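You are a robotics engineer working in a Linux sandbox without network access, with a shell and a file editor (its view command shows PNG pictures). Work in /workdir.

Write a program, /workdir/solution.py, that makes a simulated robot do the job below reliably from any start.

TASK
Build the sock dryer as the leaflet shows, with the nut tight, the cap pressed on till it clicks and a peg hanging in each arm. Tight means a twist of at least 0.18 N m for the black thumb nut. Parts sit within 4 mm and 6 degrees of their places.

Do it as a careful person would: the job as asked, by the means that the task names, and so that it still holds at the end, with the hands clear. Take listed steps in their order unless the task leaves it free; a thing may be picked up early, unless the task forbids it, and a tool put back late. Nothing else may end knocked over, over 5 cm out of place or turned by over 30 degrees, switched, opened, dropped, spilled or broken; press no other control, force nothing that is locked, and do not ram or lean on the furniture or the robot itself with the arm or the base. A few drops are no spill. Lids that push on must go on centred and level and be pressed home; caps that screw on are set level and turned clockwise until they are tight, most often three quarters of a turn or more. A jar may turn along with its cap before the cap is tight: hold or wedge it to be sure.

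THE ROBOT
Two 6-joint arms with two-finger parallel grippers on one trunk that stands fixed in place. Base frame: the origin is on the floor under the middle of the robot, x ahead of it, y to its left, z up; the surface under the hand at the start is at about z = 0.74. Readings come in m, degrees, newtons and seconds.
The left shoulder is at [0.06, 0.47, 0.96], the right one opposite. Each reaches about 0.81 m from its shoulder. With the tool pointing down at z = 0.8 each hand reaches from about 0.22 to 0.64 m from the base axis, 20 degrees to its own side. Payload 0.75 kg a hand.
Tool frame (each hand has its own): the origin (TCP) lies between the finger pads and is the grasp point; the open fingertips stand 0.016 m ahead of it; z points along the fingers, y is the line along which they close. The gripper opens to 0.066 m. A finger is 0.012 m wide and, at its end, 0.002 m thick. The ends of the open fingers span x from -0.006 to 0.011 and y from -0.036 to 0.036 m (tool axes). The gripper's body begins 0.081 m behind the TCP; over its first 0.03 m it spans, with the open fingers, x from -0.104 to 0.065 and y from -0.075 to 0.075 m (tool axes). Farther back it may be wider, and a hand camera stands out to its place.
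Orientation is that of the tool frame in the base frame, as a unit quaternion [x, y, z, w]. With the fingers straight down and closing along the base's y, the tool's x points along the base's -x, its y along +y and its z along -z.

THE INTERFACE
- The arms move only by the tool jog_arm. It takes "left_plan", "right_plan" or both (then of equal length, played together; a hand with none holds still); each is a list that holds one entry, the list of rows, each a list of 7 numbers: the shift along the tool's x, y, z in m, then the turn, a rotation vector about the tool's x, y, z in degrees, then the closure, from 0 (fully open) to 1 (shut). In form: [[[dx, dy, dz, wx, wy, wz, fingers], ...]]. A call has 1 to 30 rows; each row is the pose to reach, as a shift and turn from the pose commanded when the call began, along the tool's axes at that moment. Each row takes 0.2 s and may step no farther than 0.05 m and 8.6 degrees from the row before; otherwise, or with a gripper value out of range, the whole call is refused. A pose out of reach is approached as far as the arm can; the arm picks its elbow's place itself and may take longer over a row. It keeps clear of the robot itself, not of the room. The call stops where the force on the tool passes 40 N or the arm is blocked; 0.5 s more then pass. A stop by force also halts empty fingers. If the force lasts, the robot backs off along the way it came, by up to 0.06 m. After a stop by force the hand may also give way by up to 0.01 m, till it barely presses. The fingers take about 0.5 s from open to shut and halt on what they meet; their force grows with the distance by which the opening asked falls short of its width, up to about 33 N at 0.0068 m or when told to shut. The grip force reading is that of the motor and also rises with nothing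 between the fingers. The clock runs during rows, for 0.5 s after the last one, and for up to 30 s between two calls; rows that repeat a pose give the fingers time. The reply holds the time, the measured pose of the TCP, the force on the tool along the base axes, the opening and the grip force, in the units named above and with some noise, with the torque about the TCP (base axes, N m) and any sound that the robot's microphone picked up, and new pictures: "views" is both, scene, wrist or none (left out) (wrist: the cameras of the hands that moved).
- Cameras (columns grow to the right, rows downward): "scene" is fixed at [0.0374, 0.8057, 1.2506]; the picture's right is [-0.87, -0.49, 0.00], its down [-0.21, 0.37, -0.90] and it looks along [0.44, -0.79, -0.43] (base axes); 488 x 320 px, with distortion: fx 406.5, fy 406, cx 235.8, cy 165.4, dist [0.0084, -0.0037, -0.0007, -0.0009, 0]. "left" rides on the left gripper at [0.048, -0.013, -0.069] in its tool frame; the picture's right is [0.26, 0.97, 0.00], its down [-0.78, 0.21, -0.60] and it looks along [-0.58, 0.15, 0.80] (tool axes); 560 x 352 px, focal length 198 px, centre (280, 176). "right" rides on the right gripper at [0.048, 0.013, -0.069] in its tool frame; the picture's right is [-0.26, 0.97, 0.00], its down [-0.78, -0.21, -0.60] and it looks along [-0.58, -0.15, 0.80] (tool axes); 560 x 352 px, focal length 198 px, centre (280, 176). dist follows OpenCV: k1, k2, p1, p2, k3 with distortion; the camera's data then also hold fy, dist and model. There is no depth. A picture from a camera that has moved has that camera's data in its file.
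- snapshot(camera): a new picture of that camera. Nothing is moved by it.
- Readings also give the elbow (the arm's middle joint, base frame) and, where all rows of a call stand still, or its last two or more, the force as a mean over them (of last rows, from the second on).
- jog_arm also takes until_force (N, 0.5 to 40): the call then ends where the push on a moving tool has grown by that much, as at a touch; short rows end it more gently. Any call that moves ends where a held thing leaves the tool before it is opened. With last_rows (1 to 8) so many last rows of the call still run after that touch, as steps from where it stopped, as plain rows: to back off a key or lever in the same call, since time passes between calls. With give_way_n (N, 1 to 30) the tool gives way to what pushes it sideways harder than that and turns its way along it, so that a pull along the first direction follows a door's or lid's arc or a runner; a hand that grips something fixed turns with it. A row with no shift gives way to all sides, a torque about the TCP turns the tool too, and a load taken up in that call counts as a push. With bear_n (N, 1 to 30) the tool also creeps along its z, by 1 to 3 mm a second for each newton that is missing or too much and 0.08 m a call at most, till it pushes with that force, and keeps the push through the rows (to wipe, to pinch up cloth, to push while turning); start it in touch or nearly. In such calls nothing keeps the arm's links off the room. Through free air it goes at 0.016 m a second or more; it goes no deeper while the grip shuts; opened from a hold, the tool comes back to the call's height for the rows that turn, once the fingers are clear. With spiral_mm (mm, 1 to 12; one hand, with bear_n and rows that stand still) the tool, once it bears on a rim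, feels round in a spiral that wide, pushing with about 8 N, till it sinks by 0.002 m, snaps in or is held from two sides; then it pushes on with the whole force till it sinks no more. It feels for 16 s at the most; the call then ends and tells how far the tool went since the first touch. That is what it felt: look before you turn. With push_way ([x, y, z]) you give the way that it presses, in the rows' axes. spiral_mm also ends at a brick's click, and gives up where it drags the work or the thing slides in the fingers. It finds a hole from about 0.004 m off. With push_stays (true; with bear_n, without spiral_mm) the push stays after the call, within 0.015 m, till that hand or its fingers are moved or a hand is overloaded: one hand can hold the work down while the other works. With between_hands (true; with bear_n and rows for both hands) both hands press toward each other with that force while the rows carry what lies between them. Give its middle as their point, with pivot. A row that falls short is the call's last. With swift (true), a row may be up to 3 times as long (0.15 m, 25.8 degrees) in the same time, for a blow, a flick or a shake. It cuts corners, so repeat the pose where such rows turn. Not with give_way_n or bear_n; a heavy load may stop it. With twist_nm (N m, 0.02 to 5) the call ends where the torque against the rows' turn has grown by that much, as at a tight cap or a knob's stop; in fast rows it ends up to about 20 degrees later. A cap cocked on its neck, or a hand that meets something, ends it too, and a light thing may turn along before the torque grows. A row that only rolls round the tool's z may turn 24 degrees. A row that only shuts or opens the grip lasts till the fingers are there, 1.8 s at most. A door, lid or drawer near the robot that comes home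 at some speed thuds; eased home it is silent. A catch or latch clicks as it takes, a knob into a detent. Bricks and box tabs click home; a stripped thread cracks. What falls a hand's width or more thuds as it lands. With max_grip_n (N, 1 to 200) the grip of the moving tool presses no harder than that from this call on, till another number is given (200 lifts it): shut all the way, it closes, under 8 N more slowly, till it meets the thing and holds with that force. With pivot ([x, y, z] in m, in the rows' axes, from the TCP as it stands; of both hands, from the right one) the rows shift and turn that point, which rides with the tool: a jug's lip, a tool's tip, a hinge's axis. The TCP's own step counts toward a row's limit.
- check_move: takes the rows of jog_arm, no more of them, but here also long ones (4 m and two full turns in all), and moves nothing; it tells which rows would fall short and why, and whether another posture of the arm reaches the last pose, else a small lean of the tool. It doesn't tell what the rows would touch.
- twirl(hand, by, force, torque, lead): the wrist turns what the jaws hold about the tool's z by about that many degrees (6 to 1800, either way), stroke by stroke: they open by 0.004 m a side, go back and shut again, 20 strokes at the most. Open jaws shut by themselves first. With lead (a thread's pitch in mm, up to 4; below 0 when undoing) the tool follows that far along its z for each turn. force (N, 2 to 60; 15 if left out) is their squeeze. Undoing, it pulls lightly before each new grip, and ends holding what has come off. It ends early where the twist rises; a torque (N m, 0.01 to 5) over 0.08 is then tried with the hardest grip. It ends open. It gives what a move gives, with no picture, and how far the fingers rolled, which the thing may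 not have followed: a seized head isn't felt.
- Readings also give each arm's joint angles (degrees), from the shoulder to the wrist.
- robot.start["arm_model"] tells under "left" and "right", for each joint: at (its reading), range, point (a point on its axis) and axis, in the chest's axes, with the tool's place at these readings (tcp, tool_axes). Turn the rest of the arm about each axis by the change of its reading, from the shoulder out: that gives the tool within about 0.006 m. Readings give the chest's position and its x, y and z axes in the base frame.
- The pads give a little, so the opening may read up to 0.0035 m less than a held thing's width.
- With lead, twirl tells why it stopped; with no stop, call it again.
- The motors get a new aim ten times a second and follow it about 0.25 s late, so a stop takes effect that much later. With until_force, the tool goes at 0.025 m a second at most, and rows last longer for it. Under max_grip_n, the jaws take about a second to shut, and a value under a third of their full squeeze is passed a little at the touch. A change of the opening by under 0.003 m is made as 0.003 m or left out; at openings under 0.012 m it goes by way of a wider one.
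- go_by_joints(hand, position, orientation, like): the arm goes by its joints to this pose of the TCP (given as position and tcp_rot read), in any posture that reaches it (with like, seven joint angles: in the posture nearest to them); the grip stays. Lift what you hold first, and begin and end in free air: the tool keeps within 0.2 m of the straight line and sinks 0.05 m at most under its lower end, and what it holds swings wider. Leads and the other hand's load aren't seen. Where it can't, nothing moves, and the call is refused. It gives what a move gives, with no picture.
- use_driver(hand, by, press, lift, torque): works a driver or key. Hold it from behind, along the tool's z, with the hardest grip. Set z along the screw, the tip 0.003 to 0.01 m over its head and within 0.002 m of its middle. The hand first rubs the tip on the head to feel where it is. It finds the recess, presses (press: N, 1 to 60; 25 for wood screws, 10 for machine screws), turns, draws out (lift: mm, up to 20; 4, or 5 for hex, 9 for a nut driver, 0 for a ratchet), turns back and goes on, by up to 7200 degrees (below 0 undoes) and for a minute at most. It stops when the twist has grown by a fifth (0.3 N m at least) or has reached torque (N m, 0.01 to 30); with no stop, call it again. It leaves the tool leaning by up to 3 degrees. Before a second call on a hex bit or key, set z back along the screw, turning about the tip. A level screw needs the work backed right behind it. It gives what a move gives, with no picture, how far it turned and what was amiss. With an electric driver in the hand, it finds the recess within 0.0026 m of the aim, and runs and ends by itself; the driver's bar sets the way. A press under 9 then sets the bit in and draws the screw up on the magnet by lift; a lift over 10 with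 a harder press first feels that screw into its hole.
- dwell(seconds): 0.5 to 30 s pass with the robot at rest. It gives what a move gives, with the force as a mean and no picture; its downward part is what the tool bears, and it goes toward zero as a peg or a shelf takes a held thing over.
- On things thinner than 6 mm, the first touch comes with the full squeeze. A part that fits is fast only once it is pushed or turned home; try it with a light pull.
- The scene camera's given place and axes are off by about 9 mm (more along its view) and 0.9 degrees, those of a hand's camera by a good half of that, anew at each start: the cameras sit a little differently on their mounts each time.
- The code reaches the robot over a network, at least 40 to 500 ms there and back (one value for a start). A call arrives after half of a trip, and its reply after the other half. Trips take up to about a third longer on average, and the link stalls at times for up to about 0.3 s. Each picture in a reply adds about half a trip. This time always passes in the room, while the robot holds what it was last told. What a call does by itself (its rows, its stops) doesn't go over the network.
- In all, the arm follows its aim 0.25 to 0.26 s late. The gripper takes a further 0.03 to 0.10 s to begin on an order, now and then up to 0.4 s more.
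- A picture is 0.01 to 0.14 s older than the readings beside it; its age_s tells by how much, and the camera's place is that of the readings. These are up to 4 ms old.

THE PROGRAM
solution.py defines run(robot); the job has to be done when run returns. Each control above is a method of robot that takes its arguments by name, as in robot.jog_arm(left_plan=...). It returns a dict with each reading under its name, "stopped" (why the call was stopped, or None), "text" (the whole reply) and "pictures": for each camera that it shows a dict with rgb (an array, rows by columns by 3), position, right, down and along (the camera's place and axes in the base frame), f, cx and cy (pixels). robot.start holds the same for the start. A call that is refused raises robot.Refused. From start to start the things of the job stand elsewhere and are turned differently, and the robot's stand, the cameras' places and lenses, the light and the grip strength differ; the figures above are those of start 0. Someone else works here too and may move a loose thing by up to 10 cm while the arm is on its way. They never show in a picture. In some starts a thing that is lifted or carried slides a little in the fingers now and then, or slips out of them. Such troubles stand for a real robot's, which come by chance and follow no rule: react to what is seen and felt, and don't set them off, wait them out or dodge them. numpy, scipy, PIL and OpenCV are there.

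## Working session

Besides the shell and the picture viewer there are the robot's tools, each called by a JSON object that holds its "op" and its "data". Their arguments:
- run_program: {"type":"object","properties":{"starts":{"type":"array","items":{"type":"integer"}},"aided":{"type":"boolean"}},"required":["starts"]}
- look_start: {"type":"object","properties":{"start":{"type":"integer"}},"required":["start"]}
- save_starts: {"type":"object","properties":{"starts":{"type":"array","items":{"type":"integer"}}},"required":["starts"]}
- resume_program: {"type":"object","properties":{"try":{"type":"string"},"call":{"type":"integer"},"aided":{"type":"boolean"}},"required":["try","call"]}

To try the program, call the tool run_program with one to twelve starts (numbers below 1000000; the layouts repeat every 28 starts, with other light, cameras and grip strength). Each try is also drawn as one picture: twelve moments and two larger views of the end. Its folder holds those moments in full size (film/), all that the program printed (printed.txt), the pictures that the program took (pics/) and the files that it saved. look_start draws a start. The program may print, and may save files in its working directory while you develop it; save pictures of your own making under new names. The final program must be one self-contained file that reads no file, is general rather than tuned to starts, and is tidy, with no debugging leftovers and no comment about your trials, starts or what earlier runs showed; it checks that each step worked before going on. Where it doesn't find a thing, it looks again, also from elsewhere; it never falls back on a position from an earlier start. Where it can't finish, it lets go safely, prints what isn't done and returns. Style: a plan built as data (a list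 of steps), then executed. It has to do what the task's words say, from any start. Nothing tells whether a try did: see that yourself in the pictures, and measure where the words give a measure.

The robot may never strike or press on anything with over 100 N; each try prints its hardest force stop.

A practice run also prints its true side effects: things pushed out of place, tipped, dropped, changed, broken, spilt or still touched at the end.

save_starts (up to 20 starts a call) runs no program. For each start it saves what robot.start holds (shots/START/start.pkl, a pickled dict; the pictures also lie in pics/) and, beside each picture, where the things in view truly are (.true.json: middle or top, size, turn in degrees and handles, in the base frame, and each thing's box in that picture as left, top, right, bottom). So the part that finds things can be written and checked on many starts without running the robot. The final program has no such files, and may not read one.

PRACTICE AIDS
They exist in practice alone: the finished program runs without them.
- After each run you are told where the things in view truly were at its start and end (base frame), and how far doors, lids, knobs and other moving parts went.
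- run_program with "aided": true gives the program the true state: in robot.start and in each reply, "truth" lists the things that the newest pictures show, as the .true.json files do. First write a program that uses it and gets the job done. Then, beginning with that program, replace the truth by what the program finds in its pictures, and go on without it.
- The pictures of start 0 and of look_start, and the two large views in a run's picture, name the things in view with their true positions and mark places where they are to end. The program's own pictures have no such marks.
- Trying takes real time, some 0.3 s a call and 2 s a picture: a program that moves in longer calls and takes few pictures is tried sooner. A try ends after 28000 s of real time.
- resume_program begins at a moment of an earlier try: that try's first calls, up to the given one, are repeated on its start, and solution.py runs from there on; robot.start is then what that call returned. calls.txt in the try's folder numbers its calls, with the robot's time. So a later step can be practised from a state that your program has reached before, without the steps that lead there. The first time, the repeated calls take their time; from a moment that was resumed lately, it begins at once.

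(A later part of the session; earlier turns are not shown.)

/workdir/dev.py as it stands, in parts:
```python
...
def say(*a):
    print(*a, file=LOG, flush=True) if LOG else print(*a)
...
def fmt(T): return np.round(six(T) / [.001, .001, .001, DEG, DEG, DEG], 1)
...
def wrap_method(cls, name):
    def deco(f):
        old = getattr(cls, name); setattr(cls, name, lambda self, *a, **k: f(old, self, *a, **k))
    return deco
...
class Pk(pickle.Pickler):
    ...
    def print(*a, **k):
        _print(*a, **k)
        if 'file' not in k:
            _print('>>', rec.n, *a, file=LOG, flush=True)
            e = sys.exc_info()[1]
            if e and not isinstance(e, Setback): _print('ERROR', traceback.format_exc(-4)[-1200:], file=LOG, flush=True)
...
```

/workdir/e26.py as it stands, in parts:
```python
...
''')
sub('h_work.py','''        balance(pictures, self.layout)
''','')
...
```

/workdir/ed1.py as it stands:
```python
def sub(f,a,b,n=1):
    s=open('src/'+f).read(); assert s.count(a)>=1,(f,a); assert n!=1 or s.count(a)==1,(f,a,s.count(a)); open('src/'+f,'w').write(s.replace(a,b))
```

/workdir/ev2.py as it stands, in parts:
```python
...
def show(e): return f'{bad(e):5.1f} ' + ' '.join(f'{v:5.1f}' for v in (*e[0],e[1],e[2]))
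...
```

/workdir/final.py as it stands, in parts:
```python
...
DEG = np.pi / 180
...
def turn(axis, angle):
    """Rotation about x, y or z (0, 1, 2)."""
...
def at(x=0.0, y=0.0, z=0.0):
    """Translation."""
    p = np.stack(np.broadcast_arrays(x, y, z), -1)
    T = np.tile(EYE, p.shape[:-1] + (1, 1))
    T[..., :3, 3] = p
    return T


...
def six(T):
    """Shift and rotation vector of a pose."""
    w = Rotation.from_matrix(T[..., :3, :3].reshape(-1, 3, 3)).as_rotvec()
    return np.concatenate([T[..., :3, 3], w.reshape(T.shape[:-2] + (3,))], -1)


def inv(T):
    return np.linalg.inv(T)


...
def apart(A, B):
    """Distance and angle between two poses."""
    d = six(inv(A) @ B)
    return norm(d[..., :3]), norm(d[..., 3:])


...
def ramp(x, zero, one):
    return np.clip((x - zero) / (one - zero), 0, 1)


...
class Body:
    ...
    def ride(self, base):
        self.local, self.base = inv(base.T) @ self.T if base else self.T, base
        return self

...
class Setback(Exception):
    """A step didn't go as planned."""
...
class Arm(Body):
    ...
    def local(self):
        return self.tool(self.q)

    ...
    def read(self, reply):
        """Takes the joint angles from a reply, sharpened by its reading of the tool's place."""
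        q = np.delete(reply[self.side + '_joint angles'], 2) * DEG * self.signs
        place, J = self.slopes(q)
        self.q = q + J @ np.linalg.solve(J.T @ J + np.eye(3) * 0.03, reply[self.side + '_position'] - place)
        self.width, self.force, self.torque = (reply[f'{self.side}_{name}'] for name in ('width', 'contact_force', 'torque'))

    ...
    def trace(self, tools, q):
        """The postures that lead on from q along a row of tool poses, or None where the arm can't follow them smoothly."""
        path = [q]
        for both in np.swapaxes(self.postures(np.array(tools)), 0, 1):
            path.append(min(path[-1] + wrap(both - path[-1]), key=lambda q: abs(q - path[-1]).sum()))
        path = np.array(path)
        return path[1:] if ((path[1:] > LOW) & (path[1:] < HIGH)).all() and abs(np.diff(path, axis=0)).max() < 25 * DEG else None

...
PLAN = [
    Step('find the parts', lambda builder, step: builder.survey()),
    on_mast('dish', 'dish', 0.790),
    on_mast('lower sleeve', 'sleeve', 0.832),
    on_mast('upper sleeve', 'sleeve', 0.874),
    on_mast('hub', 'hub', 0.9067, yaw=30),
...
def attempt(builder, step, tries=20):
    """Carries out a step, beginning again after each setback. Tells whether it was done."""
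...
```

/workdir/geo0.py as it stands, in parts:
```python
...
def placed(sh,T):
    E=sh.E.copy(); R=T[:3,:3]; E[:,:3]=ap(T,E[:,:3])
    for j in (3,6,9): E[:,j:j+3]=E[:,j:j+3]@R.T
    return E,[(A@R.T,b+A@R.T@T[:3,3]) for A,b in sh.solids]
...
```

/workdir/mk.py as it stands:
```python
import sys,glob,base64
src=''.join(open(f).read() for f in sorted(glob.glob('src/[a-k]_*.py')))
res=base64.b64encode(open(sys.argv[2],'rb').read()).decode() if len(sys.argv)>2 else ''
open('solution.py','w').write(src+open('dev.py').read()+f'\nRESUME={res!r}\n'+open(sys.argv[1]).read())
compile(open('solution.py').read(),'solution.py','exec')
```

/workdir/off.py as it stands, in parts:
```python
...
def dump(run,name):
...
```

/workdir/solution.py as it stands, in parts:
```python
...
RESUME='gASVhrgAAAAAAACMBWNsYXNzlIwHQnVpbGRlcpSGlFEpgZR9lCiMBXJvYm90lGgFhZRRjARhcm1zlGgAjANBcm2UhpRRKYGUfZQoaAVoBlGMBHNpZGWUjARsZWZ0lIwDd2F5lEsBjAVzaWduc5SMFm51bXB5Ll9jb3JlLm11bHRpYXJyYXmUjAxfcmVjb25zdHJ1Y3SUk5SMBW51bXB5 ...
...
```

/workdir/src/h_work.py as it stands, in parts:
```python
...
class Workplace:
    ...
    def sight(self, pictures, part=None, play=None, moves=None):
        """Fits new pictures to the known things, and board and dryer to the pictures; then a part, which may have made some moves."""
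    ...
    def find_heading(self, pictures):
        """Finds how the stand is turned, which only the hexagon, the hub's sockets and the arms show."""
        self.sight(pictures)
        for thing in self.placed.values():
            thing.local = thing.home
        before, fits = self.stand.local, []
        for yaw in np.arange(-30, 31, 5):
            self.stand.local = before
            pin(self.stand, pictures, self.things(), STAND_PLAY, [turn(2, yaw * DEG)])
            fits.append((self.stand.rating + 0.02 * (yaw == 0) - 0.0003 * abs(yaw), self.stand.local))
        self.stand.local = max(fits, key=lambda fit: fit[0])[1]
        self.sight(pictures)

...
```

```bash
cd /workdir; cut -c1-200 runs/039_start142/trace.txt
```

```text
TEST 0
   sight 338  stand 0.76 [-2.7 -0.6 -0.9] board 0.87 [489.3 -80.9] l 0.3 r 0.7 0.2s
   sight 338  stand 0.74 [-1.9 -2.  -1. ] board 0.87 [489.5 -81.2] l 0.4 r 0.8 0.2s
   HEADING 2 [ 0.7 -3.1  0.8 -0.2 -0.1 -0.7] [-1.9 -2.   1.1 -0.1  0.1 -1. ] 1.6
TEST 22
   sight 346  stand 0.84 [-2.3 -1.5 21.6] board 0.85 [489.7 -81.3] l 0.5 r 0.8 0.2s
   sight 346  stand 0.86 [-1.6 -1.7 -0.8] board 0.84 [489.9 -81.3] l 0.6 r 0.8 0.2s
   HEADING 2 [  0.7  -0.1   0.2   0.   -0.  -21.7] [-1.6 -1.7  1.2 -0.1  0.1 -0.8] 1.5
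TEST -14
   sight 354  stand 0.80 [ -1.5  -1.6 -11.6] board 0.90 [489.9 -81.3] l 0.6 r 0.4 0.2s
   sight 354  stand 0.83 [-0.7 -2.  -1.4] board 0.88 [490.  -81.3] l 0.6 r 0.5 0.2s
   HEADING 2 [ 1.   0.  -0.  -0.  -0.1 13.4] [-0.7 -2.   1.2 -0.1  0.  -1.4] 1.5
TEST empty
   sight 362  stand 0.82 [-1.8 -1.4 -0.7] board 0.88 [490.  -81.2] l 0.6 r 0.3 0.2s
   sight 362  stand 0.81 [-1.6 -1.4 -0.6] board 0.88 [490.1 -81.1] l 0.5 r 0.4 0.2s
   HEADING 2 [-0.8  0.8  0.   0.   0.   0.8] [-1.6 -1.4  1.2 -0.1  0.1 -0.6] 1.5
   sight 370 arm 0.14 [ 0.3 -0.4 -0.2 -2.3 -0.   0. ] stand 0.82 [-0.9 -1.5 -0.1] board 0.89 [489.7 -81.2] l 0.6 r 0.8 0.3s
False 0.13531058729009723
   pick 5.5s left {} skew 0 w 0.0092 0.025 part [0.527 0.364 0.752] pad [0.015 0.    0.01 ] z [-0.03 -0.25 -0.97] q [ -6.  41.  87. -13.  55. -77.]
>> 374 arm 1: Can't get local object 'script.<locals>.line_up'
ERROR Traceback (most recent call last):
  File "solution.py", line 1905, in fetch
    self.pick(*pick)
    ~~~~~~~~~^^^^^^^
  File "solution.py", line 1784, in pick
    self.sight(self.snap(arm), part, resting_play(part))
    ~~~~~~~~~~^^^^^^^^^^^^^^^^^^^^^^^^^^^^^^^^^^^^^^^^^^
  File "solution.py", line 2224, in <lambda>
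    old = getattr(cls, name); setattr(cls, name, lambda self, *a, **k: f(old, self, *a, **k))
                                                                       ~^^^^^^^^^^^^^^^^^^^^
  File "solution.py", line 2229, in _
    with open(f's{self.robot.n:04d}.pkl', 'wb') as f: Pk(f).dump(((self, part, a, [p.n for p in pictures]), self.robot.n))
                                                      ~~~~~~~~~~^^^^^^^^^^^^^^^^^^^^^^^^^^^^^^^^^^^^^^^^^^^^^^^^^^^^^^^^^^
AttributeError: Can't get local object 'script.<locals>.line_up'

   pick 4.6s left {} skew 0 w 0.0092 0.025 part [0.527 0.364 0.752] pad [0.   0.   0.01] z [-0.06 -0.49 -0.87] q [ -2.  44.  85. -29.  60. -63.]
>> 377 arm 1: Can't get local object 'script.<locals>.line_up'
ERROR Traceback (most recent call last):
  File "solution.py", line 1905, in fetch
    self.pick(*pick)
    ~~~~~~~~~^^^^^^^
  File "solution.py", line 1784, in pick
    self.sight(self.snap(arm), part, resting_play(part))
    ~~~~~~~~~~^^^^^^^^^^^^^^^^^^^^^^^^^^^^^^^^^^^^^^^^^^
  File "solution.py", line 2224, in <lambda>
    old = getattr(cls, name); setattr(cls, name, lambda self, *a, **k: f(old, self, *a, **k))
                                                                       ~^^^^^^^^^^^^^^^^^^^^
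  File "solution.py", line 2229, in _
    with open(f's{self.robot.n:04d}.pkl', 'wb') as f: Pk(f).dump(((self, part, a, [p.n for p in pictures]), self.robot.n))
                                                      ~~~~~~~~~~^^^^^^^^^^^^^^^^^^^^^^^^^^^^^^^^^^^^^^^^^^^^^^^^^^^^^^^^^^
AttributeError: Can't get local object 'script.<locals>.line_up'

>> 384 arm 1: Can't get local object 'script.<locals>.line_up'
ERROR Traceback (most recent call last):
  File "solution.py", line 2324, in _
    T = self.stand.T; t=time.time(); old(self, pictures); say('   HEADING', len(pictures), fmt(inv(T) @ self.stand.T), fmt(inv(self.layout) @ self.stand.T), round(time.time()-t,1))
                                     ~~~^^^^^^^^^^^^^^^^
  File "solution.py", line 1655, in find_heading
    self.sight(pictures)
    ~~~~~~~~~~^^^^^^^^^^
  File "solution.py", line 2224, in <lambda>
    old = getattr(cls, name); setattr(cls, name, lambda self, *a, **k: f(old, self, *a, **k))
                                                                       ~^^^^^^^^^^^^^^^^^^^^
  File "solution.py", line 2229, in _
    with open(f's{self.robot.n:04d}.pkl', 'wb') as f: Pk(f).dump(((self, part, a, [p.n for p in pictures]), self.robot.n))
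                                                      ~~~~~~~~~~^^^^^^^^^^^^^^^^^^^^^^^^^^^^^^^^^^^^^^^^^^^^^^^^^^^^^^^^^^
AttributeError: Can't get local object 'script.<locals>.line_up'

   pick 2.2s left {} skew 0 w 0.0092 0.025 part [0.536 0.278 0.768] pad [-0.    0.    0.01] z [-0.26 -0.   -0.97] q [-22.  57.  51.   1.  87. -21.]
>> 388 arm 1: Can't get local object 'script.<locals>.line_up'
ERROR Traceback (most recent call last):
  File "solution.py", line 1905, in fetch
    self.pick(*pick)
    ~~~~~~~~~^^^^^^^
  File "solution.py", line 1784, in pick
    self.sight(self.snap(arm), part, resting_play(part))
    ~~~~~~~~~~^^^^^^^^^^^^^^^^^^^^^^^^^^^^^^^^^^^^^^^^^^
  File "solution.py", line 2224, in <lambda>
    old = getattr(cls, name); setattr(cls, name, lambda self, *a, **k: f(old, self, *a, **k))
                                                                       ~^^^^^^^^^^^^^^^^^^^^
  File "solution.py", line 2229, in _
    with open(f's{self.robot.n:04d}.pkl', 'wb') as f: Pk(f).dump(((self, part, a, [p.n for p in pictures]), self.robot.n))
                                                      ~~~~~~~~~~^^^^^^^^^^^^^^^^^^^^^^^^^^^^^^^^^^^^^^^^^^^^^^^^^^^^^^^^^^
AttributeError: Can't get local object 'script.<locals>.line_up'

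   pick 0.2s left {} skew 0 w 0.0092 0.025 part [0.437 0.327 0.754] pad [0.015 0.    0.01 ] z [ 0.03 -0.46 -0.89] q [ -6.  30. 116. -40.  41. -66.]
>> 391 arm 1: Can't get local object 'script.<locals>.line_up'
ERROR Traceback (most recent call last):
  File "solution.py", line 1905, in fetch
    self.pick(*pick)
    ~~~~~~~~~^^^^^^^
  File "solution.py", line 1784, in pick
    self.sight(self.snap(arm), part, resting_play(part))
    ~~~~~~~~~~^^^^^^^^^^^^^^^^^^^^^^^^^^^^^^^^^^^^^^^^^^
  File "solution.py", line 2224, in <lambda>
    old = getattr(cls, name); setattr(cls, name, lambda self, *a, **k: f(old, self, *a, **k))
                                                                       ~^^^^^^^^^^^^^^^^^^^^
  File "solution.py", line 2229, in _
    with open(f's{self.robot.n:04d}.pkl', 'wb') as f: Pk(f).dump(((self, part, a, [p.n for p in pictures]), self.robot.n))
                                                      ~~~~~~~~~~^^^^^^^^^^^^^^^^^^^^^^^^^^^^^^^^^^^^^^^^^^^^^^^^^^^^^^^^^^
AttributeError: Can't get local object 'script.<locals>.line_up'

>> 398 arm 1: Can't get local object 'script.<locals>.line_up'
ERROR Traceback (most recent call last):
  File "solution.py", line 2324, in _
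    T = self.stand.T; t=time.time(); old(self, pictures); say('   HEADING', len(pictures), fmt(inv(T) @ self.stand.T), fmt(inv(self.layout) @ self.stand.T), round(time.time()-t,1))
                                     ~~~^^^^^^^^^^^^^^^^
  File "solution.py", line 1655, in find_heading
    self.sight(pictures)
    ~~~~~~~~~~^^^^^^^^^^
  File "solution.py", line 2224, in <lambda>
    old = getattr(cls, name); setattr(cls, name, lambda self, *a, **k: f(old, self, *a, **k))
                                                                       ~^^^^^^^^^^^^^^^^^^^^
  File "solution.py", line 2229, in _
    with open(f's{self.robot.n:04d}.pkl', 'wb') as f: Pk(f).dump(((self, part, a, [p.n for p in pictures]), self.robot.n))
                                                      ~~~~~~~~~~^^^^^^^^^^^^^^^^^^^^^^^^^^^^^^^^^^^^^^^^^^^^^^^^^^^^^^^^^^
AttributeError: Can't get local object 'script.<locals>.line_up'

   pick 6.5s left {} skew 0 w 0.0092 0.025 part [0.437 0.327 0.754] pad [-0.04  0.    0.01] z [-0.02  0.04 -1.  ] q [ -28.   32.  101.    8.   51. -125.]
>> 402 arm 1: Can't get local object 'script.<locals>.line_up'
ERROR Traceback (most recent call last):
  File "solution.py", line 1905, in fetch
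    self.pick(*pick)
    ~~~~~~~~~^^^^^^^
  File "solution.py", line 1784, in pick
    self.sight(self.snap(arm), part, resting_play(part))
    ~~~~~~~~~~^^^^^^^^^^^^^^^^^^^^^^^^^^^^^^^^^^^^^^^^^^
  File "solution.py", line 2224, in <lambda>
    old = getattr(cls, name); setattr(cls, name, lambda self, *a, **k: f(old, self, *a, **k))
                                                                       ~^^^^^^^^^^^^^^^^^^^^
  File "solution.py", line 2229, in _
    with open(f's{self.robot.n:04d}.pkl', 'wb') as f: Pk(f).dump(((self, part, a, [p.n for p in pictures]), self.robot.n))
                                                      ~~~~~~~~~~^^^^^^^^^^^^^^^^^^^^^^^^^^^^^^^^^^^^^^^^^^^^^^^^^^^^^^^^^^
AttributeError: Can't get local object 'script.<locals>.line_up'

   pick 9.1s left {} skew 0 w 0.0264 0.042 part [0.527 0.364 0.752] pad [ 0.041 -0.     0.012] z [ 0.05 -0.49 -0.87] q [  2.  42.  90. -32.  54.  99.]
>> 406 arm 1: Can't get local object 'script.<locals>.line_up'
ERROR Traceback (most recent call last):
  File "solution.py", line 1905, in fetch
    self.pick(*pick)
    ~~~~~~~~~^^^^^^^
  File "solution.py", line 1784, in pick
    self.sight(self.snap(arm), part, resting_play(part))
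    ~~~~~~~~~~^^^^^^^^^^^^^^^^^^^^^^^^^^^^^^^^^^^^^^^^^^
  File "solution.py", line 2224, in <lambda>
    old = getattr(cls, name); setattr(cls, name, lambda self, *a, **k: f(old, self, *a, **k))
                                                                       ~^^^^^^^^^^^^^^^^^^^^
  File "solution.py", line 2229, in _
    with open(f's{self.robot.n:04d}.pkl', 'wb') as f: Pk(f).dump(((self, part, a, [p.n for p in pictures]), self.robot.n))
                                                      ~~~~~~~~~~^^^^^^^^^^^^^^^^^^^^^^^^^^^^^^^^^^^^^^^^^^^^^^^^^^^^^^^^^^
AttributeError: Can't get local object 'script.<locals>.line_up'

>> 415 arm 1: Can't get local object 'script.<locals>.line_up'
ERROR Traceback (most recent call last):
  File "solution.py", line 2324, in _
    T = self.stand.T; t=time.time(); old(self, pictures); say('   HEADING', len(pictures), fmt(inv(T) @ self.stand.T), fmt(inv(self.layout) @ self.stand.T), round(time.time()-t,1))
                                     ~~~^^^^^^^^^^^^^^^^
  File "solution.py", line 1655, in find_heading
    self.sight(pictures)
    ~~~~~~~~~~^^^^^^^^^^
  File "solution.py", line 2224, in <lambda>
    old = getattr(cls, name); setattr(cls, name, lambda self, *a, **k: f(old, self, *a, **k))
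                                                                       ~^^^^^^^^^^^^^^^^^^^^
  File "solution.py", line 2229, in _
    with open(f's{self.robot.n:04d}.pkl', 'wb') as f: Pk(f).dump(((self, part, a, [p.n for p in pictures]), self.robot.n))
                                                      ~~~~~~~~~~^^^^^^^^^^^^^^^^^^^^^^^^^^^^^^^^^^^^^^^^^^^^^^^^^^^^^^^^^^
AttributeError: Can't get local object 'script.<locals>.line_up'

   pick 4.9s left {} skew 0 w 0.0092 0.025 part [0.536 0.278 0.768] pad [-0.    0.    0.01] z [-0.26 -0.   -0.97] q [-22.  57.  51.   1.  87. -21.]
>> 420 arm 1: Can't get local object 'script.<locals>.line_up'
ERROR Traceback (most recent call last):
  File "solution.py", line 1905, in fetch
    self.pick(*pick)
    ~~~~~~~~~^^^^^^^
  File "solution.py", line 1784, in pick
    self.sight(self.snap(arm), part, resting_play(part))
    ~~~~~~~~~~^^^^^^^^^^^^^^^^^^^^^^^^^^^^^^^^^^^^^^^^^^
  File "solution.py", line 2224, in <lambda>
    old = getattr(cls, name); setattr(cls, name, lambda self, *a, **k: f(old, self, *a, **k))
                                                                       ~^^^^^^^^^^^^^^^^^^^^
  File "solution.py", line 2229, in _
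    with open(f's{self.robot.n:04d}.pkl', 'wb') as f: Pk(f).dump(((self, part, a, [p.n for p in pictures]), self.robot.n))
                                                      ~~~~~~~~~~^^^^^^^^^^^^^^^^^^^^^^^^^^^^^^^^^^^^^^^^^^^^^^^^^^^^^^^^^^
AttributeError: Can't get local object 'script.<locals>.line_up'

   pick 3.1s left {} skew 0 w 0.0092 0.025 part [0.527 0.364 0.752] pad [ 0.   -0.    0.01] z [-0.09 -0.7  -0.71] q [  3.  49.  83. 138. -68. -53.]
>> 424 arm 1: Can't get local object 'script.<locals>.line_up'
ERROR Traceback (most recent call last):
  File "solution.py", line 1905, in fetch
    self.pick(*pick)
    ~~~~~~~~~^^^^^^^
  File "solution.py", line 1784, in pick
    self.sight(self.snap(arm), part, resting_play(part))
    ~~~~~~~~~~^^^^^^^^^^^^^^^^^^^^^^^^^^^^^^^^^^^^^^^^^^
  File "solution.py", line 2224, in <lambda>
    old = getattr(cls, name); setattr(cls, name, lambda self, *a, **k: f(old, self, *a, **k))
                                                                       ~^^^^^^^^^^^^^^^^^^^^
  File "solution.py", line 2229, in _
    with open(f's{self.robot.n:04d}.pkl', 'wb') as f: Pk(f).dump(((self, part, a, [p.n for p in pictures]), self.robot.n))
                                                      ~~~~~~~~~~^^^^^^^^^^^^^^^^^^^^^^^^^^^^^^^^^^^^^^^^^^^^^^^^^^^^^^^^^^
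AttributeError: Can't get local object 'script.<locals>.line_up'

>> 432 arm 1: Can't get local object 'script.<locals>.line_up'
ERROR Traceback (most recent call last):
  File "solution.py", line 2324, in _
    T = self.stand.T; t=time.time(); old(self, pictures); say('   HEADING', len(pictures), fmt(inv(T) @ self.stand.T), fmt(inv(self.layout) @ self.stand.T), round(time.time()-t,1))
                                     ~~~^^^^^^^^^^^^^^^^
  File "solution.py", line 1655, in find_heading
    self.sight(pictures)
    ~~~~~~~~~~^^^^^^^^^^
  File "solution.py", line 2224, in <lambda>
    old = getattr(cls, name); setattr(cls, name, lambda self, *a, **k: f(old, self, *a, **k))
                                                                       ~^^^^^^^^^^^^^^^^^^^^
  File "solution.py", line 2229, in _
    with open(f's{self.robot.n:04d}.pkl', 'wb') as f: Pk(f).dump(((self, part, a, [p.n for p in pictures]), self.robot.n))
                                                      ~~~~~~~~~~^^^^^^^^^^^^^^^^^^^^^^^^^^^^^^^^^^^^^^^^^^^^^^^^^^^^^^^^^^
AttributeError: Can't get local object 'script.<locals>.line_up'

   pick 2.5s left {} skew 0 w 0.0092 0.025 part [0.437 0.327 0.754] pad [0.015 0.    0.01 ] z [ 0.03 -0.46 -0.89] q [ -6.  30. 116. -40.  41. -66.]
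>> 436 arm 1: Can't get local object 'script.<locals>.line_up'
ERROR Traceback (most recent call last):
  File "solution.py", line 1905, in fetch
    self.pick(*pick)
    ~~~~~~~~~^^^^^^^
  File "solution.py", line 1784, in pick
    self.sight(self.snap(arm), part, resting_play(part))
    ~~~~~~~~~~^^^^^^^^^^^^^^^^^^^^^^^^^^^^^^^^^^^^^^^^^^
  File "solution.py", line 2224, in <lambda>
    old = getattr(cls, name); setattr(cls, name, lambda self, *a, **k: f(old, self, *a, **k))
                                                                       ~^^^^^^^^^^^^^^^^^^^^
  File "solution.py", line 2229, in _
    with open(f's{self.robot.n:04d}.pkl', 'wb') as f: Pk(f).dump(((self, part, a, [p.n for p in pictures]), self.robot.n))
                                                      ~~~~~~~~~~^^^^^^^^^^^^^^^^^^^^^^^^^^^^^^^^^^^^^^^^^^^^^^^^^^^^^^^^^^
AttributeError: Can't get local object 'script.<locals>.line_up'

   pick 10.4s left {} skew 0 w 0.0264 0.042 part [0.527 0.364 0.752] pad [0.041 0.    0.012] z [-0.06 -0.49 -0.87] q [  2.  46.  84. -28.  63. 119.]
>> 440 arm 1: Can't get local object 'script.<locals>.line_up'
ERROR Traceback (most recent call last):
  File "solution.py", line 1905, in fetch
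    self.pick(*pick)
    ~~~~~~~~~^^^^^^^
  File "solution.py", line 1784, in pick
    self.sight(self.snap(arm), part, resting_play(part))
    ~~~~~~~~~~^^^^^^^^^^^^^^^^^^^^^^^^^^^^^^^^^^^^^^^^^^
  File "solution.py", line 2224, in <lambda>
    old = getattr(cls, name); setattr(cls, name, lambda self, *a, **k: f(old, self, *a, **k))
                                                                       ~^^^^^^^^^^^^^^^^^^^^
  File "solution.py", line 2229, in _
    with open(f's{self.robot.n:04d}.pkl', 'wb') as f: Pk(f).dump(((self, part, a, [p.n for p in pictures]), self.robot.n))
                                                      ~~~~~~~~~~^^^^^^^^^^^^^^^^^^^^^^^^^^^^^^^^^^^^^^^^^^^^^^^^^^^^^^^^^^
AttributeError: Can't get local object 'script.<locals>.line_up'

>> 448 arm 1: Can't get local object 'script.<locals>.line_up'
ERROR Traceback (most recent call last):
  File "solution.py", line 2324, in _
    T = self.stand.T; t=time.time(); old(self, pictures); say('   HEADING', len(pictures), fmt(inv(T) @ self.stand.T), fmt(inv(self.layout) @ self.stand.T), round(time.time()-t,1))
                                     ~~~^^^^^^^^^^^^^^^^
  File "solution.py", line 1655, in find_heading
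    self.sight(pictures)
    ~~~~~~~~~~^^^^^^^^^^
  File "solution.py", line 2224, in <lambda>
    old = getattr(cls, name); setattr(cls, name, lambda self, *a, **k: f(old, self, *a, **k))
                                                                       ~^^^^^^^^^^^^^^^^^^^^
  File "solution.py", line 2229, in _
    with open(f's{self.robot.n:04d}.pkl', 'wb') as f: Pk(f).dump(((self, part, a, [p.n for p in pictures]), self.robot.n))
                                                      ~~~~~~~~~~^^^^^^^^^^^^^^^^^^^^^^^^^^^^^^^^^^^^^^^^^^^^^^^^^^^^^^^^^^
AttributeError: Can't get local object 'script.<locals>.line_up'

   pick 1.9s left {} skew 0 w 0.0092 0.025 part [0.437 0.327 0.754] pad [-0.04  0.    0.01] z [-0.07  0.53 -0.84] q [-39.  46.  81.  29.  79.  36.]
>> 452 arm 1: Can't get local object 'script.<locals>.line_up'
ERROR Traceback (most recent call last):
  File "solution.py", line 1905, in fetch
    self.pick(*pick)
    ~~~~~~~~~^^^^^^^
  File "solution.py", line 1784, in pick
    self.sight(self.snap(arm), part, resting_play(part))
    ~~~~~~~~~~^^^^^^^^^^^^^^^^^^^^^^^^^^^^^^^^^^^^^^^^^^
  File "solution.py", line 2224, in <lambda>
    old = getattr(cls, name); setattr(cls, name, lambda self, *a, **k: f(old, self, *a, **k))
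                                                                       ~^^^^^^^^^^^^^^^^^^^^
  File "solution.py", line 2229, in _
    with open(f's{self.robot.n:04d}.pkl', 'wb') as f: Pk(f).dump(((self, part, a, [p.n for p in pictures]), self.robot.n))
                                                      ~~~~~~~~~~^^^^^^^^^^^^^^^^^^^^^^^^^^^^^^^^^^^^^^^^^^^^^^^^^^^^^^^^^^
AttributeError: Can't get local object 'script.<locals>.line_up'

   pick 6.3s left {} skew 0 w 0.0092 0.025 part [0.437 0.327 0.754] pad [-0.04  0.    0.01] z [-0.02  0.04 -1.  ] q [-29.  32.  99.   8.  51.  54.]
>> 455 arm 1: Can't get local object 'script.<locals>.line_up'
ERROR Traceback (most recent call last):
  File "solution.py", line 1905, in fetch
    self.pick(*pick)
    ~~~~~~~~~^^^^^^^
  File "solution.py", line 1784, in pick
    self.sight(self.snap(arm), part, resting_play(part))
    ~~~~~~~~~~^^^^^^^^^^^^^^^^^^^^^^^^^^^^^^^^^^^^^^^^^^
  File "solution.py", line 2224, in <lambda>
    old = getattr(cls, name); setattr(cls, name, lambda self, *a, **k: f(old, self, *a, **k))
                                                                       ~^^^^^^^^^^^^^^^^^^^^
  File "solution.py", line 2229, in _
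    with open(f's{self.robot.n:04d}.pkl', 'wb') as f: Pk(f).dump(((self, part, a, [p.n for p in pictures]), self.robot.n))
                                                      ~~~~~~~~~~^^^^^^^^^^^^^^^^^^^^^^^^^^^^^^^^^^^^^^^^^^^^^^^^^^^^^^^^^^
AttributeError: Can't get local object 'script.<locals>.line_up'

>> 463 arm 1: Can't get local object 'script.<locals>.line_up'
ERROR Traceback (most recent call last):
  File "solution.py", line 2324, in _
    T = self.stand.T; t=time.time(); old(self, pictures); say('   HEADING', len(pictures), fmt(inv(T) @ self.stand.T), fmt(inv(self.layout) @ self.stand.T), round(time.time()-t,1))
                                     ~~~^^^^^^^^^^^^^^^^
  File "solution.py", line 1655, in find_heading
    self.sight(pictures)
    ~~~~~~~~~~^^^^^^^^^^
  File "solution.py", line 2224, in <lambda>
    old = getattr(cls, name); setattr(cls, name, lambda self, *a, **k: f(old, self, *a, **k))
                                                                       ~^^^^^^^^^^^^^^^^^^^^
  File "solution.py", line 2229, in _
    with open(f's{self.robot.n:04d}.pkl', 'wb') as f: Pk(f).dump(((self, part, a, [p.n for p in pictures]), self.robot.n))
                                                      ~~~~~~~~~~^^^^^^^^^^^^^^^^^^^^^^^^^^^^^^^^^^^^^^^^^^^^^^^^^^^^^^^^^^
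AttributeError: Can't get local object 'script.<locals>.line_up'

   pick 4.7s left {} skew 0 w 0.0092 0.025 part [0.437 0.327 0.754] pad [-0.04  0.    0.01] z [-0.07  0.53 -0.84] q [-39.  46.  81.  29.  79.  36.]
>> 467 arm 1: Can't get local object 'script.<locals>.line_up'
ERROR Traceback (most recent call last):
  File "solution.py", line 1905, in fetch
    self.pick(*pick)
    ~~~~~~~~~^^^^^^^
  File "solution.py", line 1784, in pick
    self.sight(self.snap(arm), part, resting_play(part))
    ~~~~~~~~~~^^^^^^^^^^^^^^^^^^^^^^^^^^^^^^^^^^^^^^^^^^
  File "solution.py", line 2224, in <lambda>
    old = getattr(cls, name); setattr(cls, name, lambda self, *a, **k: f(old, self, *a, **k))
                                                                       ~^^^^^^^^^^^^^^^^^^^^
  File "solution.py", line 2229, in _
    with open(f's{self.robot.n:04d}.pkl', 'wb') as f: Pk(f).dump(((self, part, a, [p.n for p in pictures]), self.robot.n))
                                                      ~~~~~~~~~~^^^^^^^^^^^^^^^^^^^^^^^^^^^^^^^^^^^^^^^^^^^^^^^^^^^^^^^^^^
AttributeError: Can't get local object 'script.<locals>.line_up'

   pick 5.0s left {} skew 0 w 0.0092 0.025 part [0.437 0.327 0.754] pad [-0.04  0.    0.01] z [-0.02  0.04 -1.  ] q [-29.  32.  99.   8.  51.  54.]
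>> 470 arm 1: Can't get local object 'script.<locals>.line_up'
ERROR Traceback (most recent call last):
  File "solution.py", line 1905, in fetch
    self.pick(*pick)
    ~~~~~~~~~^^^^^^^
  File "solution.py", line 1784, in pick
    self.sight(self.snap(arm), part, resting_play(part))
    ~~~~~~~~~~^^^^^^^^^^^^^^^^^^^^^^^^^^^^^^^^^^^^^^^^^^
  File "solution.py", line 2224, in <lambda>
    old = getattr(cls, name); setattr(cls, name, lambda self, *a, **k: f(old, self, *a, **k))
                                                                       ~^^^^^^^^^^^^^^^^^^^^
  File "solution.py", line 2229, in _
    with open(f's{self.robot.n:04d}.pkl', 'wb') as f: Pk(f).dump(((self, part, a, [p.n for p in pictures]), self.robot.n))
                                                      ~~~~~~~~~~^^^^^^^^^^^^^^^^^^^^^^^^^^^^^^^^^^^^^^^^^^^^^^^^^^^^^^^^^^
AttributeError: Can't get local object 'script.<locals>.line_up'

>> 470 Traceback (most recent call last):
  File "solution.py", line 2306, in run
    script(b)
    ~~~~~~^^^
  File "solution.py", line 2340, in script
    b.vanished = b.placed.pop(step.name).ride(None); b.stand.local = b.stand.local @ turn(2, 20 * DEG); b.vanished.local = b.placed['hub'].T @ step.seat
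                 ~~~~~~~~~~~~^^^^^^^^^^^
KeyError: 'arm 1'

ERROR Traceback (most recent call last):
  File "solution.py", line 2306, in run
    script(b)
    ~~~~~~^^^
  File "solution.py", line 2340, in script
    b.vanished = b.placed.pop(step.name).ride(None); b.stand.local = b.stand.local @ turn(2, 20 * DEG); b.vanished.local = b.placed['hub'].T @ step.seat
                 ~~~~~~~~~~~~^^^^^^^^^^^
KeyError: 'arm 1'
```

```bash
cd /workdir; cat > s11.py <<'E'
@wrap_method(Workplace, 'find_heading')
def _(old, self, pictures):
    T = self.stand.T; t=time.time(); old(self, pictures); say('   HEADING', len(pictures), fmt(inv(T) @ self.stand.T), fmt(inv(self.layout) @ self.stand.T), round(time.time()-t,1))
N=[0]
@wrap_method(Builder, 'line_up')
def _(old, self, *a):
    N[0] += 1
    if N[0] < 3: raise Setback('fake')
    return old(self, *a)
def script(b):
    step = PLAN[5]
    print(attempt(b, step, 4))
    b.vanished = b.placed.pop(step.name).ride(None); b.stand.local = b.stand.local @ turn(2, 20 * DEG); b.vanished.local = b.placed['hub'].T @ step.seat
    say('TEST lost'); print(attempt(b, step, 1), list(b.placed))
E
python3 mk.py s11.py runs/036_start142/ck_04.pkl; cat src/[a-j]_*.py > final.py; python3 -c "import final"; free -m
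```

```text
               total        used        free      shared  buff/cache   available
Mem:            3984         488        3348          13         443        3496
Swap:              0           0           0
```

{"op": "resume_program", "data": {"try": "036_start142", "call": 330, "aided": true}}

```text
start 142: the program ran to its end; ended at 861 s after 160 calls; force stops 0; side effects: none; picture: runs/040_start142/film.png
truly, at the start (base frame, m): peg dish middle [0.303, 0.344, 0.77], turned -128.0 degrees; mast sleeve middle [0.424, 0.193, 0.77], turned 121.0 degrees; mast sleeve middle [0.657, 0.163, 0.752], turned -98.0 degrees; dryer hub middle [0.506, -0.338, 0.761], turned 176.0 degrees; dryer arm middle [0.525, 0.364, 0.752], turned 82.0 degrees; hanging peg middle [0.561, -0.255, 0.789], turned -90.0 degrees; dryer arm middle [0.534, 0.279, 0.768], turned 0.0 degrees; hanging peg middle [0.561, -0.302, 0.789], turned -90.0 degrees; dryer arm middle [0.534, 0.233, 0.768], turned 0.0 degrees; hanging peg middle [0.561, -0.349, 0.789], turned -90.0 degrees; dryer arm middle [0.436, 0.328, 0.754], turned 96.0 degrees; hanging peg middle [0.561, -0.396, 0.789], turned -90.0 degrees; dryer arm middle [0.534, 0.141, 0.768], turned 0.0 degrees; hanging peg middle [0.561, -0.443, 0.789], turned -90.0 degrees; dryer arm middle [0.534, 0.095, 0.768], turned 0.0 degrees; hanging peg middle [0.561, -0.49, 0.789], turned -90.0 degrees
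truly, at the end (base frame, m): peg dish middle [0.487, -0.08, 0.79], turned -7.0 degrees; mast sleeve middle [0.487, -0.081, 0.832], turned 74.0 degrees; mast sleeve middle [0.487, -0.081, 0.874], turned -11.0 degrees; dryer hub middle [0.486, -0.08, 0.907], turned -91.0 degrees; dryer arm middle [0.548, -0.046, 0.913], turned 29.0 degrees; hanging peg middle [0.561, -0.255, 0.789], turned -90.0 degrees; dryer arm middle [0.534, 0.279, 0.768], turned 0.0 degrees; hanging peg middle [0.561, -0.302, 0.789], turned -90.0 degrees; dryer arm middle [0.534, 0.233, 0.768], turned 0.0 degrees; hanging peg middle [0.561, -0.349, 0.789], turned -90.0 degrees; dryer arm middle [0.488, -0.009, 0.913], turned 89.0 degrees; dryer arm middle [0.534, 0.141, 0.768], turned 0.0 degrees; hanging peg middle [0.561, -0.443, 0.789], turned -90.0 degrees; dryer arm middle [0.534, 0.095, 0.768], turned 0.0 degrees; hanging peg middle [0.561, -0.49, 0.789], turned -90.0 degrees; clamp disc middle [0.436, -0.38, 0.753], turned -90.0 degrees
arm 1: fake
arm 1: fake
True
True ['dish', 'lower sleeve', 'upper sleeve', 'hub', 'arm 1']
```

```bash
cd /workdir; grep -v "   sight" runs/040_start142/trace.txt | cut -c1-160 | head -30; cp final.py solution.py; cp final.py old/solution_041.py; md5sum solution.py
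```

```text
   pick 6.2s left {} skew 0 w 0.0092 0.025 part [0.526 0.364 0.752] pad [ 0.015 -0.     0.01 ] z [-0.03 -0.25 -0.97] q [ -6.  41.  87. -13.  54. -76.]
   take 340 left True 0.0092 0.0079 [-0.8 -0.7  0.3  0.2 -0.2 -0.3]
   from_hand 0.2s left (np.int64(1), (array([-0.025,  0.   ,  0.01 ]), np.float64(0.0129)))
   take 354 right True 0.0129 0.013 [-0.6 -1.   0.   0.2  0.1  0. ]
   from_hand 0.0s right (0, (array([ 22.,  63.,  49., -89., -83., -25.]), np.float64(0.916)))
>> 363 arm 1: fake
   from_hand 0.0s right (0, (array([ 22.,  63.,  49., -90., -83., -25.]), np.float64(0.916)))
>> 365 arm 1: fake
   HEADING 2 [ 2.1 -0.   0.5 -0.  -0.2 -1.5] [ 0.4  1.1  0.8  0.   0.  -0.7] 1.4
   from_hand 0.0s right (0, (array([ 22.,  61.,  53., -89., -81., -27.]), np.float64(0.917)))
   lower 398 True [-0.3 -0.3 21.5] [0.6 0.1 0.6]
   accept True [-0.2 -1.2  1.2] 3.6 0.86
>> 407 True
TEST lost
   HEADING 2 [ 0.6 -3.5  0.6 -0.3  0.1 40.9] [ 0.3 -3.2  1.1 -0.2  0.1 60.5] 1.6
   accept False [-2.2  0.7 -1.1] 4.7 0.28
   gather 441 4 missing ['arm']
   pick 0.2s left {} skew 0 w 0.0092 0.025 part [0.437 0.327 0.754] pad [-0.02  0.    0.01] z [ 0.08 -0.84 -0.54] q [  0.  39. 115. -72.  60. 147.]
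   take 450 left True 0.0092 0.0079 [-0.5  0.1 -0.5 -0.2 -0.   0.2]
   from_hand 0.0s left (0, (array([-42.,  48.,  50., -35.,  58.,  63.]), np.float64(0.916)))
   lower 481 True [-0.5 -0.7 20.8] [ 0.4 -1.3  1.4]
   accept True [ 0.4 -0.1  1.8] 3.3 0.73
>> 490 True ['dish', 'lower sleeve', 'upper sleeve', 'hub', 'arm 1']
0e5175670657fe036c75d066f0b05f93  solution.py
```

```bash
cd /workdir; export OMP_NUM_THREADS=1 OPENBLAS_NUM_THREADS=1; python3 - <<'E'
from ed1 import sub
sub('h_work.py','''which only the hexagon, the hub's sockets and the arms show."""
        self.sight(pictures)
        for thing in self.placed.values():
            thing.local = thing.home
        before, fits = self.stand.local, []
''','''which only the hexagon, the hub's sockets and the arms show. Of headings that look alike, the nearest wins."""
        before, fits = self.stand.local, []
        self.sight(pictures)
        before = at(*self.stand.local[:3, 3] - before[:3, 3]) @ before
        for thing in self.placed.values():
            thing.local = thing.home
''')
sub('h_work.py','''            fits.append((self.stand.rating + 0.02 * (yaw == 0) - 0.0003 * abs(yaw), self.stand.local))
''','''            turned = apart(before, self.stand.local)[1] / DEG
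            fits.append((self.stand.rating - 0.015 * ramp(turned, 2, 10) - 0.1 * ramp(turned, 28, 34), self.stand.local))
''')
E
grep -A3 "TEST lost" runs/040_start142/trace.txt | cut -c1-120; grep -B2 HEADING runs/040_start142/trace.txt | head -2 | cut -c1-100
cat > t102.py <<'E'
from off import *
G=sys.modules['ck'].__dict__; G['say']=lambda *a:None
import re
os.makedirs('/tmp/o',exist_ok=True)
for run in ('040_start142','039_start142'):
  L=open(f'runs/{run}/trace.txt').read().split('\n')
  for n in [L[i-1].split()[1] for i,l in enumerate(L) if l.startswith('   HEADING')][:3]:
    out=[]
    for yaw in (0,8,-14,20,-24):
        b,P,*_=dump(run,f's{int(n):04d}'); b.__dict__.setdefault('unsure',[])
        y=six(b.stand.local)[5]; b.stand.local=b.stand.local@turn(2,yaw*DEG-y)
        os.chdir('/tmp/o'); b.find_heading(P); os.chdir('/workdir'); out.append(round(six(b.stand.local)[5]/DEG,1))
    print(run,n,out,flush=True)
E
timeout 150 python3 t102.py
```

```text
TEST lost
   sight 417  stand 0.80 [-1.  -0.7 21.5] board 0.80 [489.5 -80.9] l 0.5 r 0.9 0.2s
   sight 417  stand 0.79 [ 0.3 -3.2 60.5] board 0.82 [489.7 -81. ] l 0.4 r 0.8 0.2s
   HEADING 2 [ 0.6 -3.5  0.6 -0.3  0.1 40.9] [ 0.3 -3.2  1.1 -0.2  0.1 60.5] 1.6
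   sight 375  stand 0.83 [-1.2  0.9 -0.1] board 0.90 [489.4 -81. ] l 0.3 l 0.8 0.2s
   sight 375  stand 0.84 [ 0.4  1.1 -0.7] board 0.87 [489.5 -81.2] l 0.4 l 0.4 0.2s
040_start142 375 [np.float64(-0.8), np.float64(-0.7), np.float64(-0.7), np.float64(-0.8), np.float64(-0.8)]
040_start142 417 [np.float64(0.5), np.float64(0.7), np.float64(0.6), np.float64(0.4), np.float64(0.6)]
039_start142 338 [np.float64(-0.5), np.float64(-0.4), np.float64(-0.6), np.float64(-0.8), np.float64(-0.7)]
039_start142 346 [np.float64(-0.8), np.float64(-0.7), np.float64(-0.8), np.float64(-0.8), np.float64(-0.8)]
039_start142 354 [np.float64(-1.2), np.float64(-1.3), np.float64(-1.4), np.float64(-1.2), np.float64(-1.3)]
```

```bash
cd /workdir; cat src/[a-j]_*.py > solution.py; python3 -c "import solution" && grep -c "RESUME\|say(" solution.py; cp solution.py old/solution_041.py; cp -r src old/src_041; md5sum solution.py; (nohup bash -c 'for i in $(seq 1 800); do echo $(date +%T) $(free -m | awk "/Mem/{print \$3}"); sleep 10; done' > /tmp/mem.txt 2>&1 &)
```

```text
0
3b14ff7210c00f070251f274d3b6daed  solution.py
```

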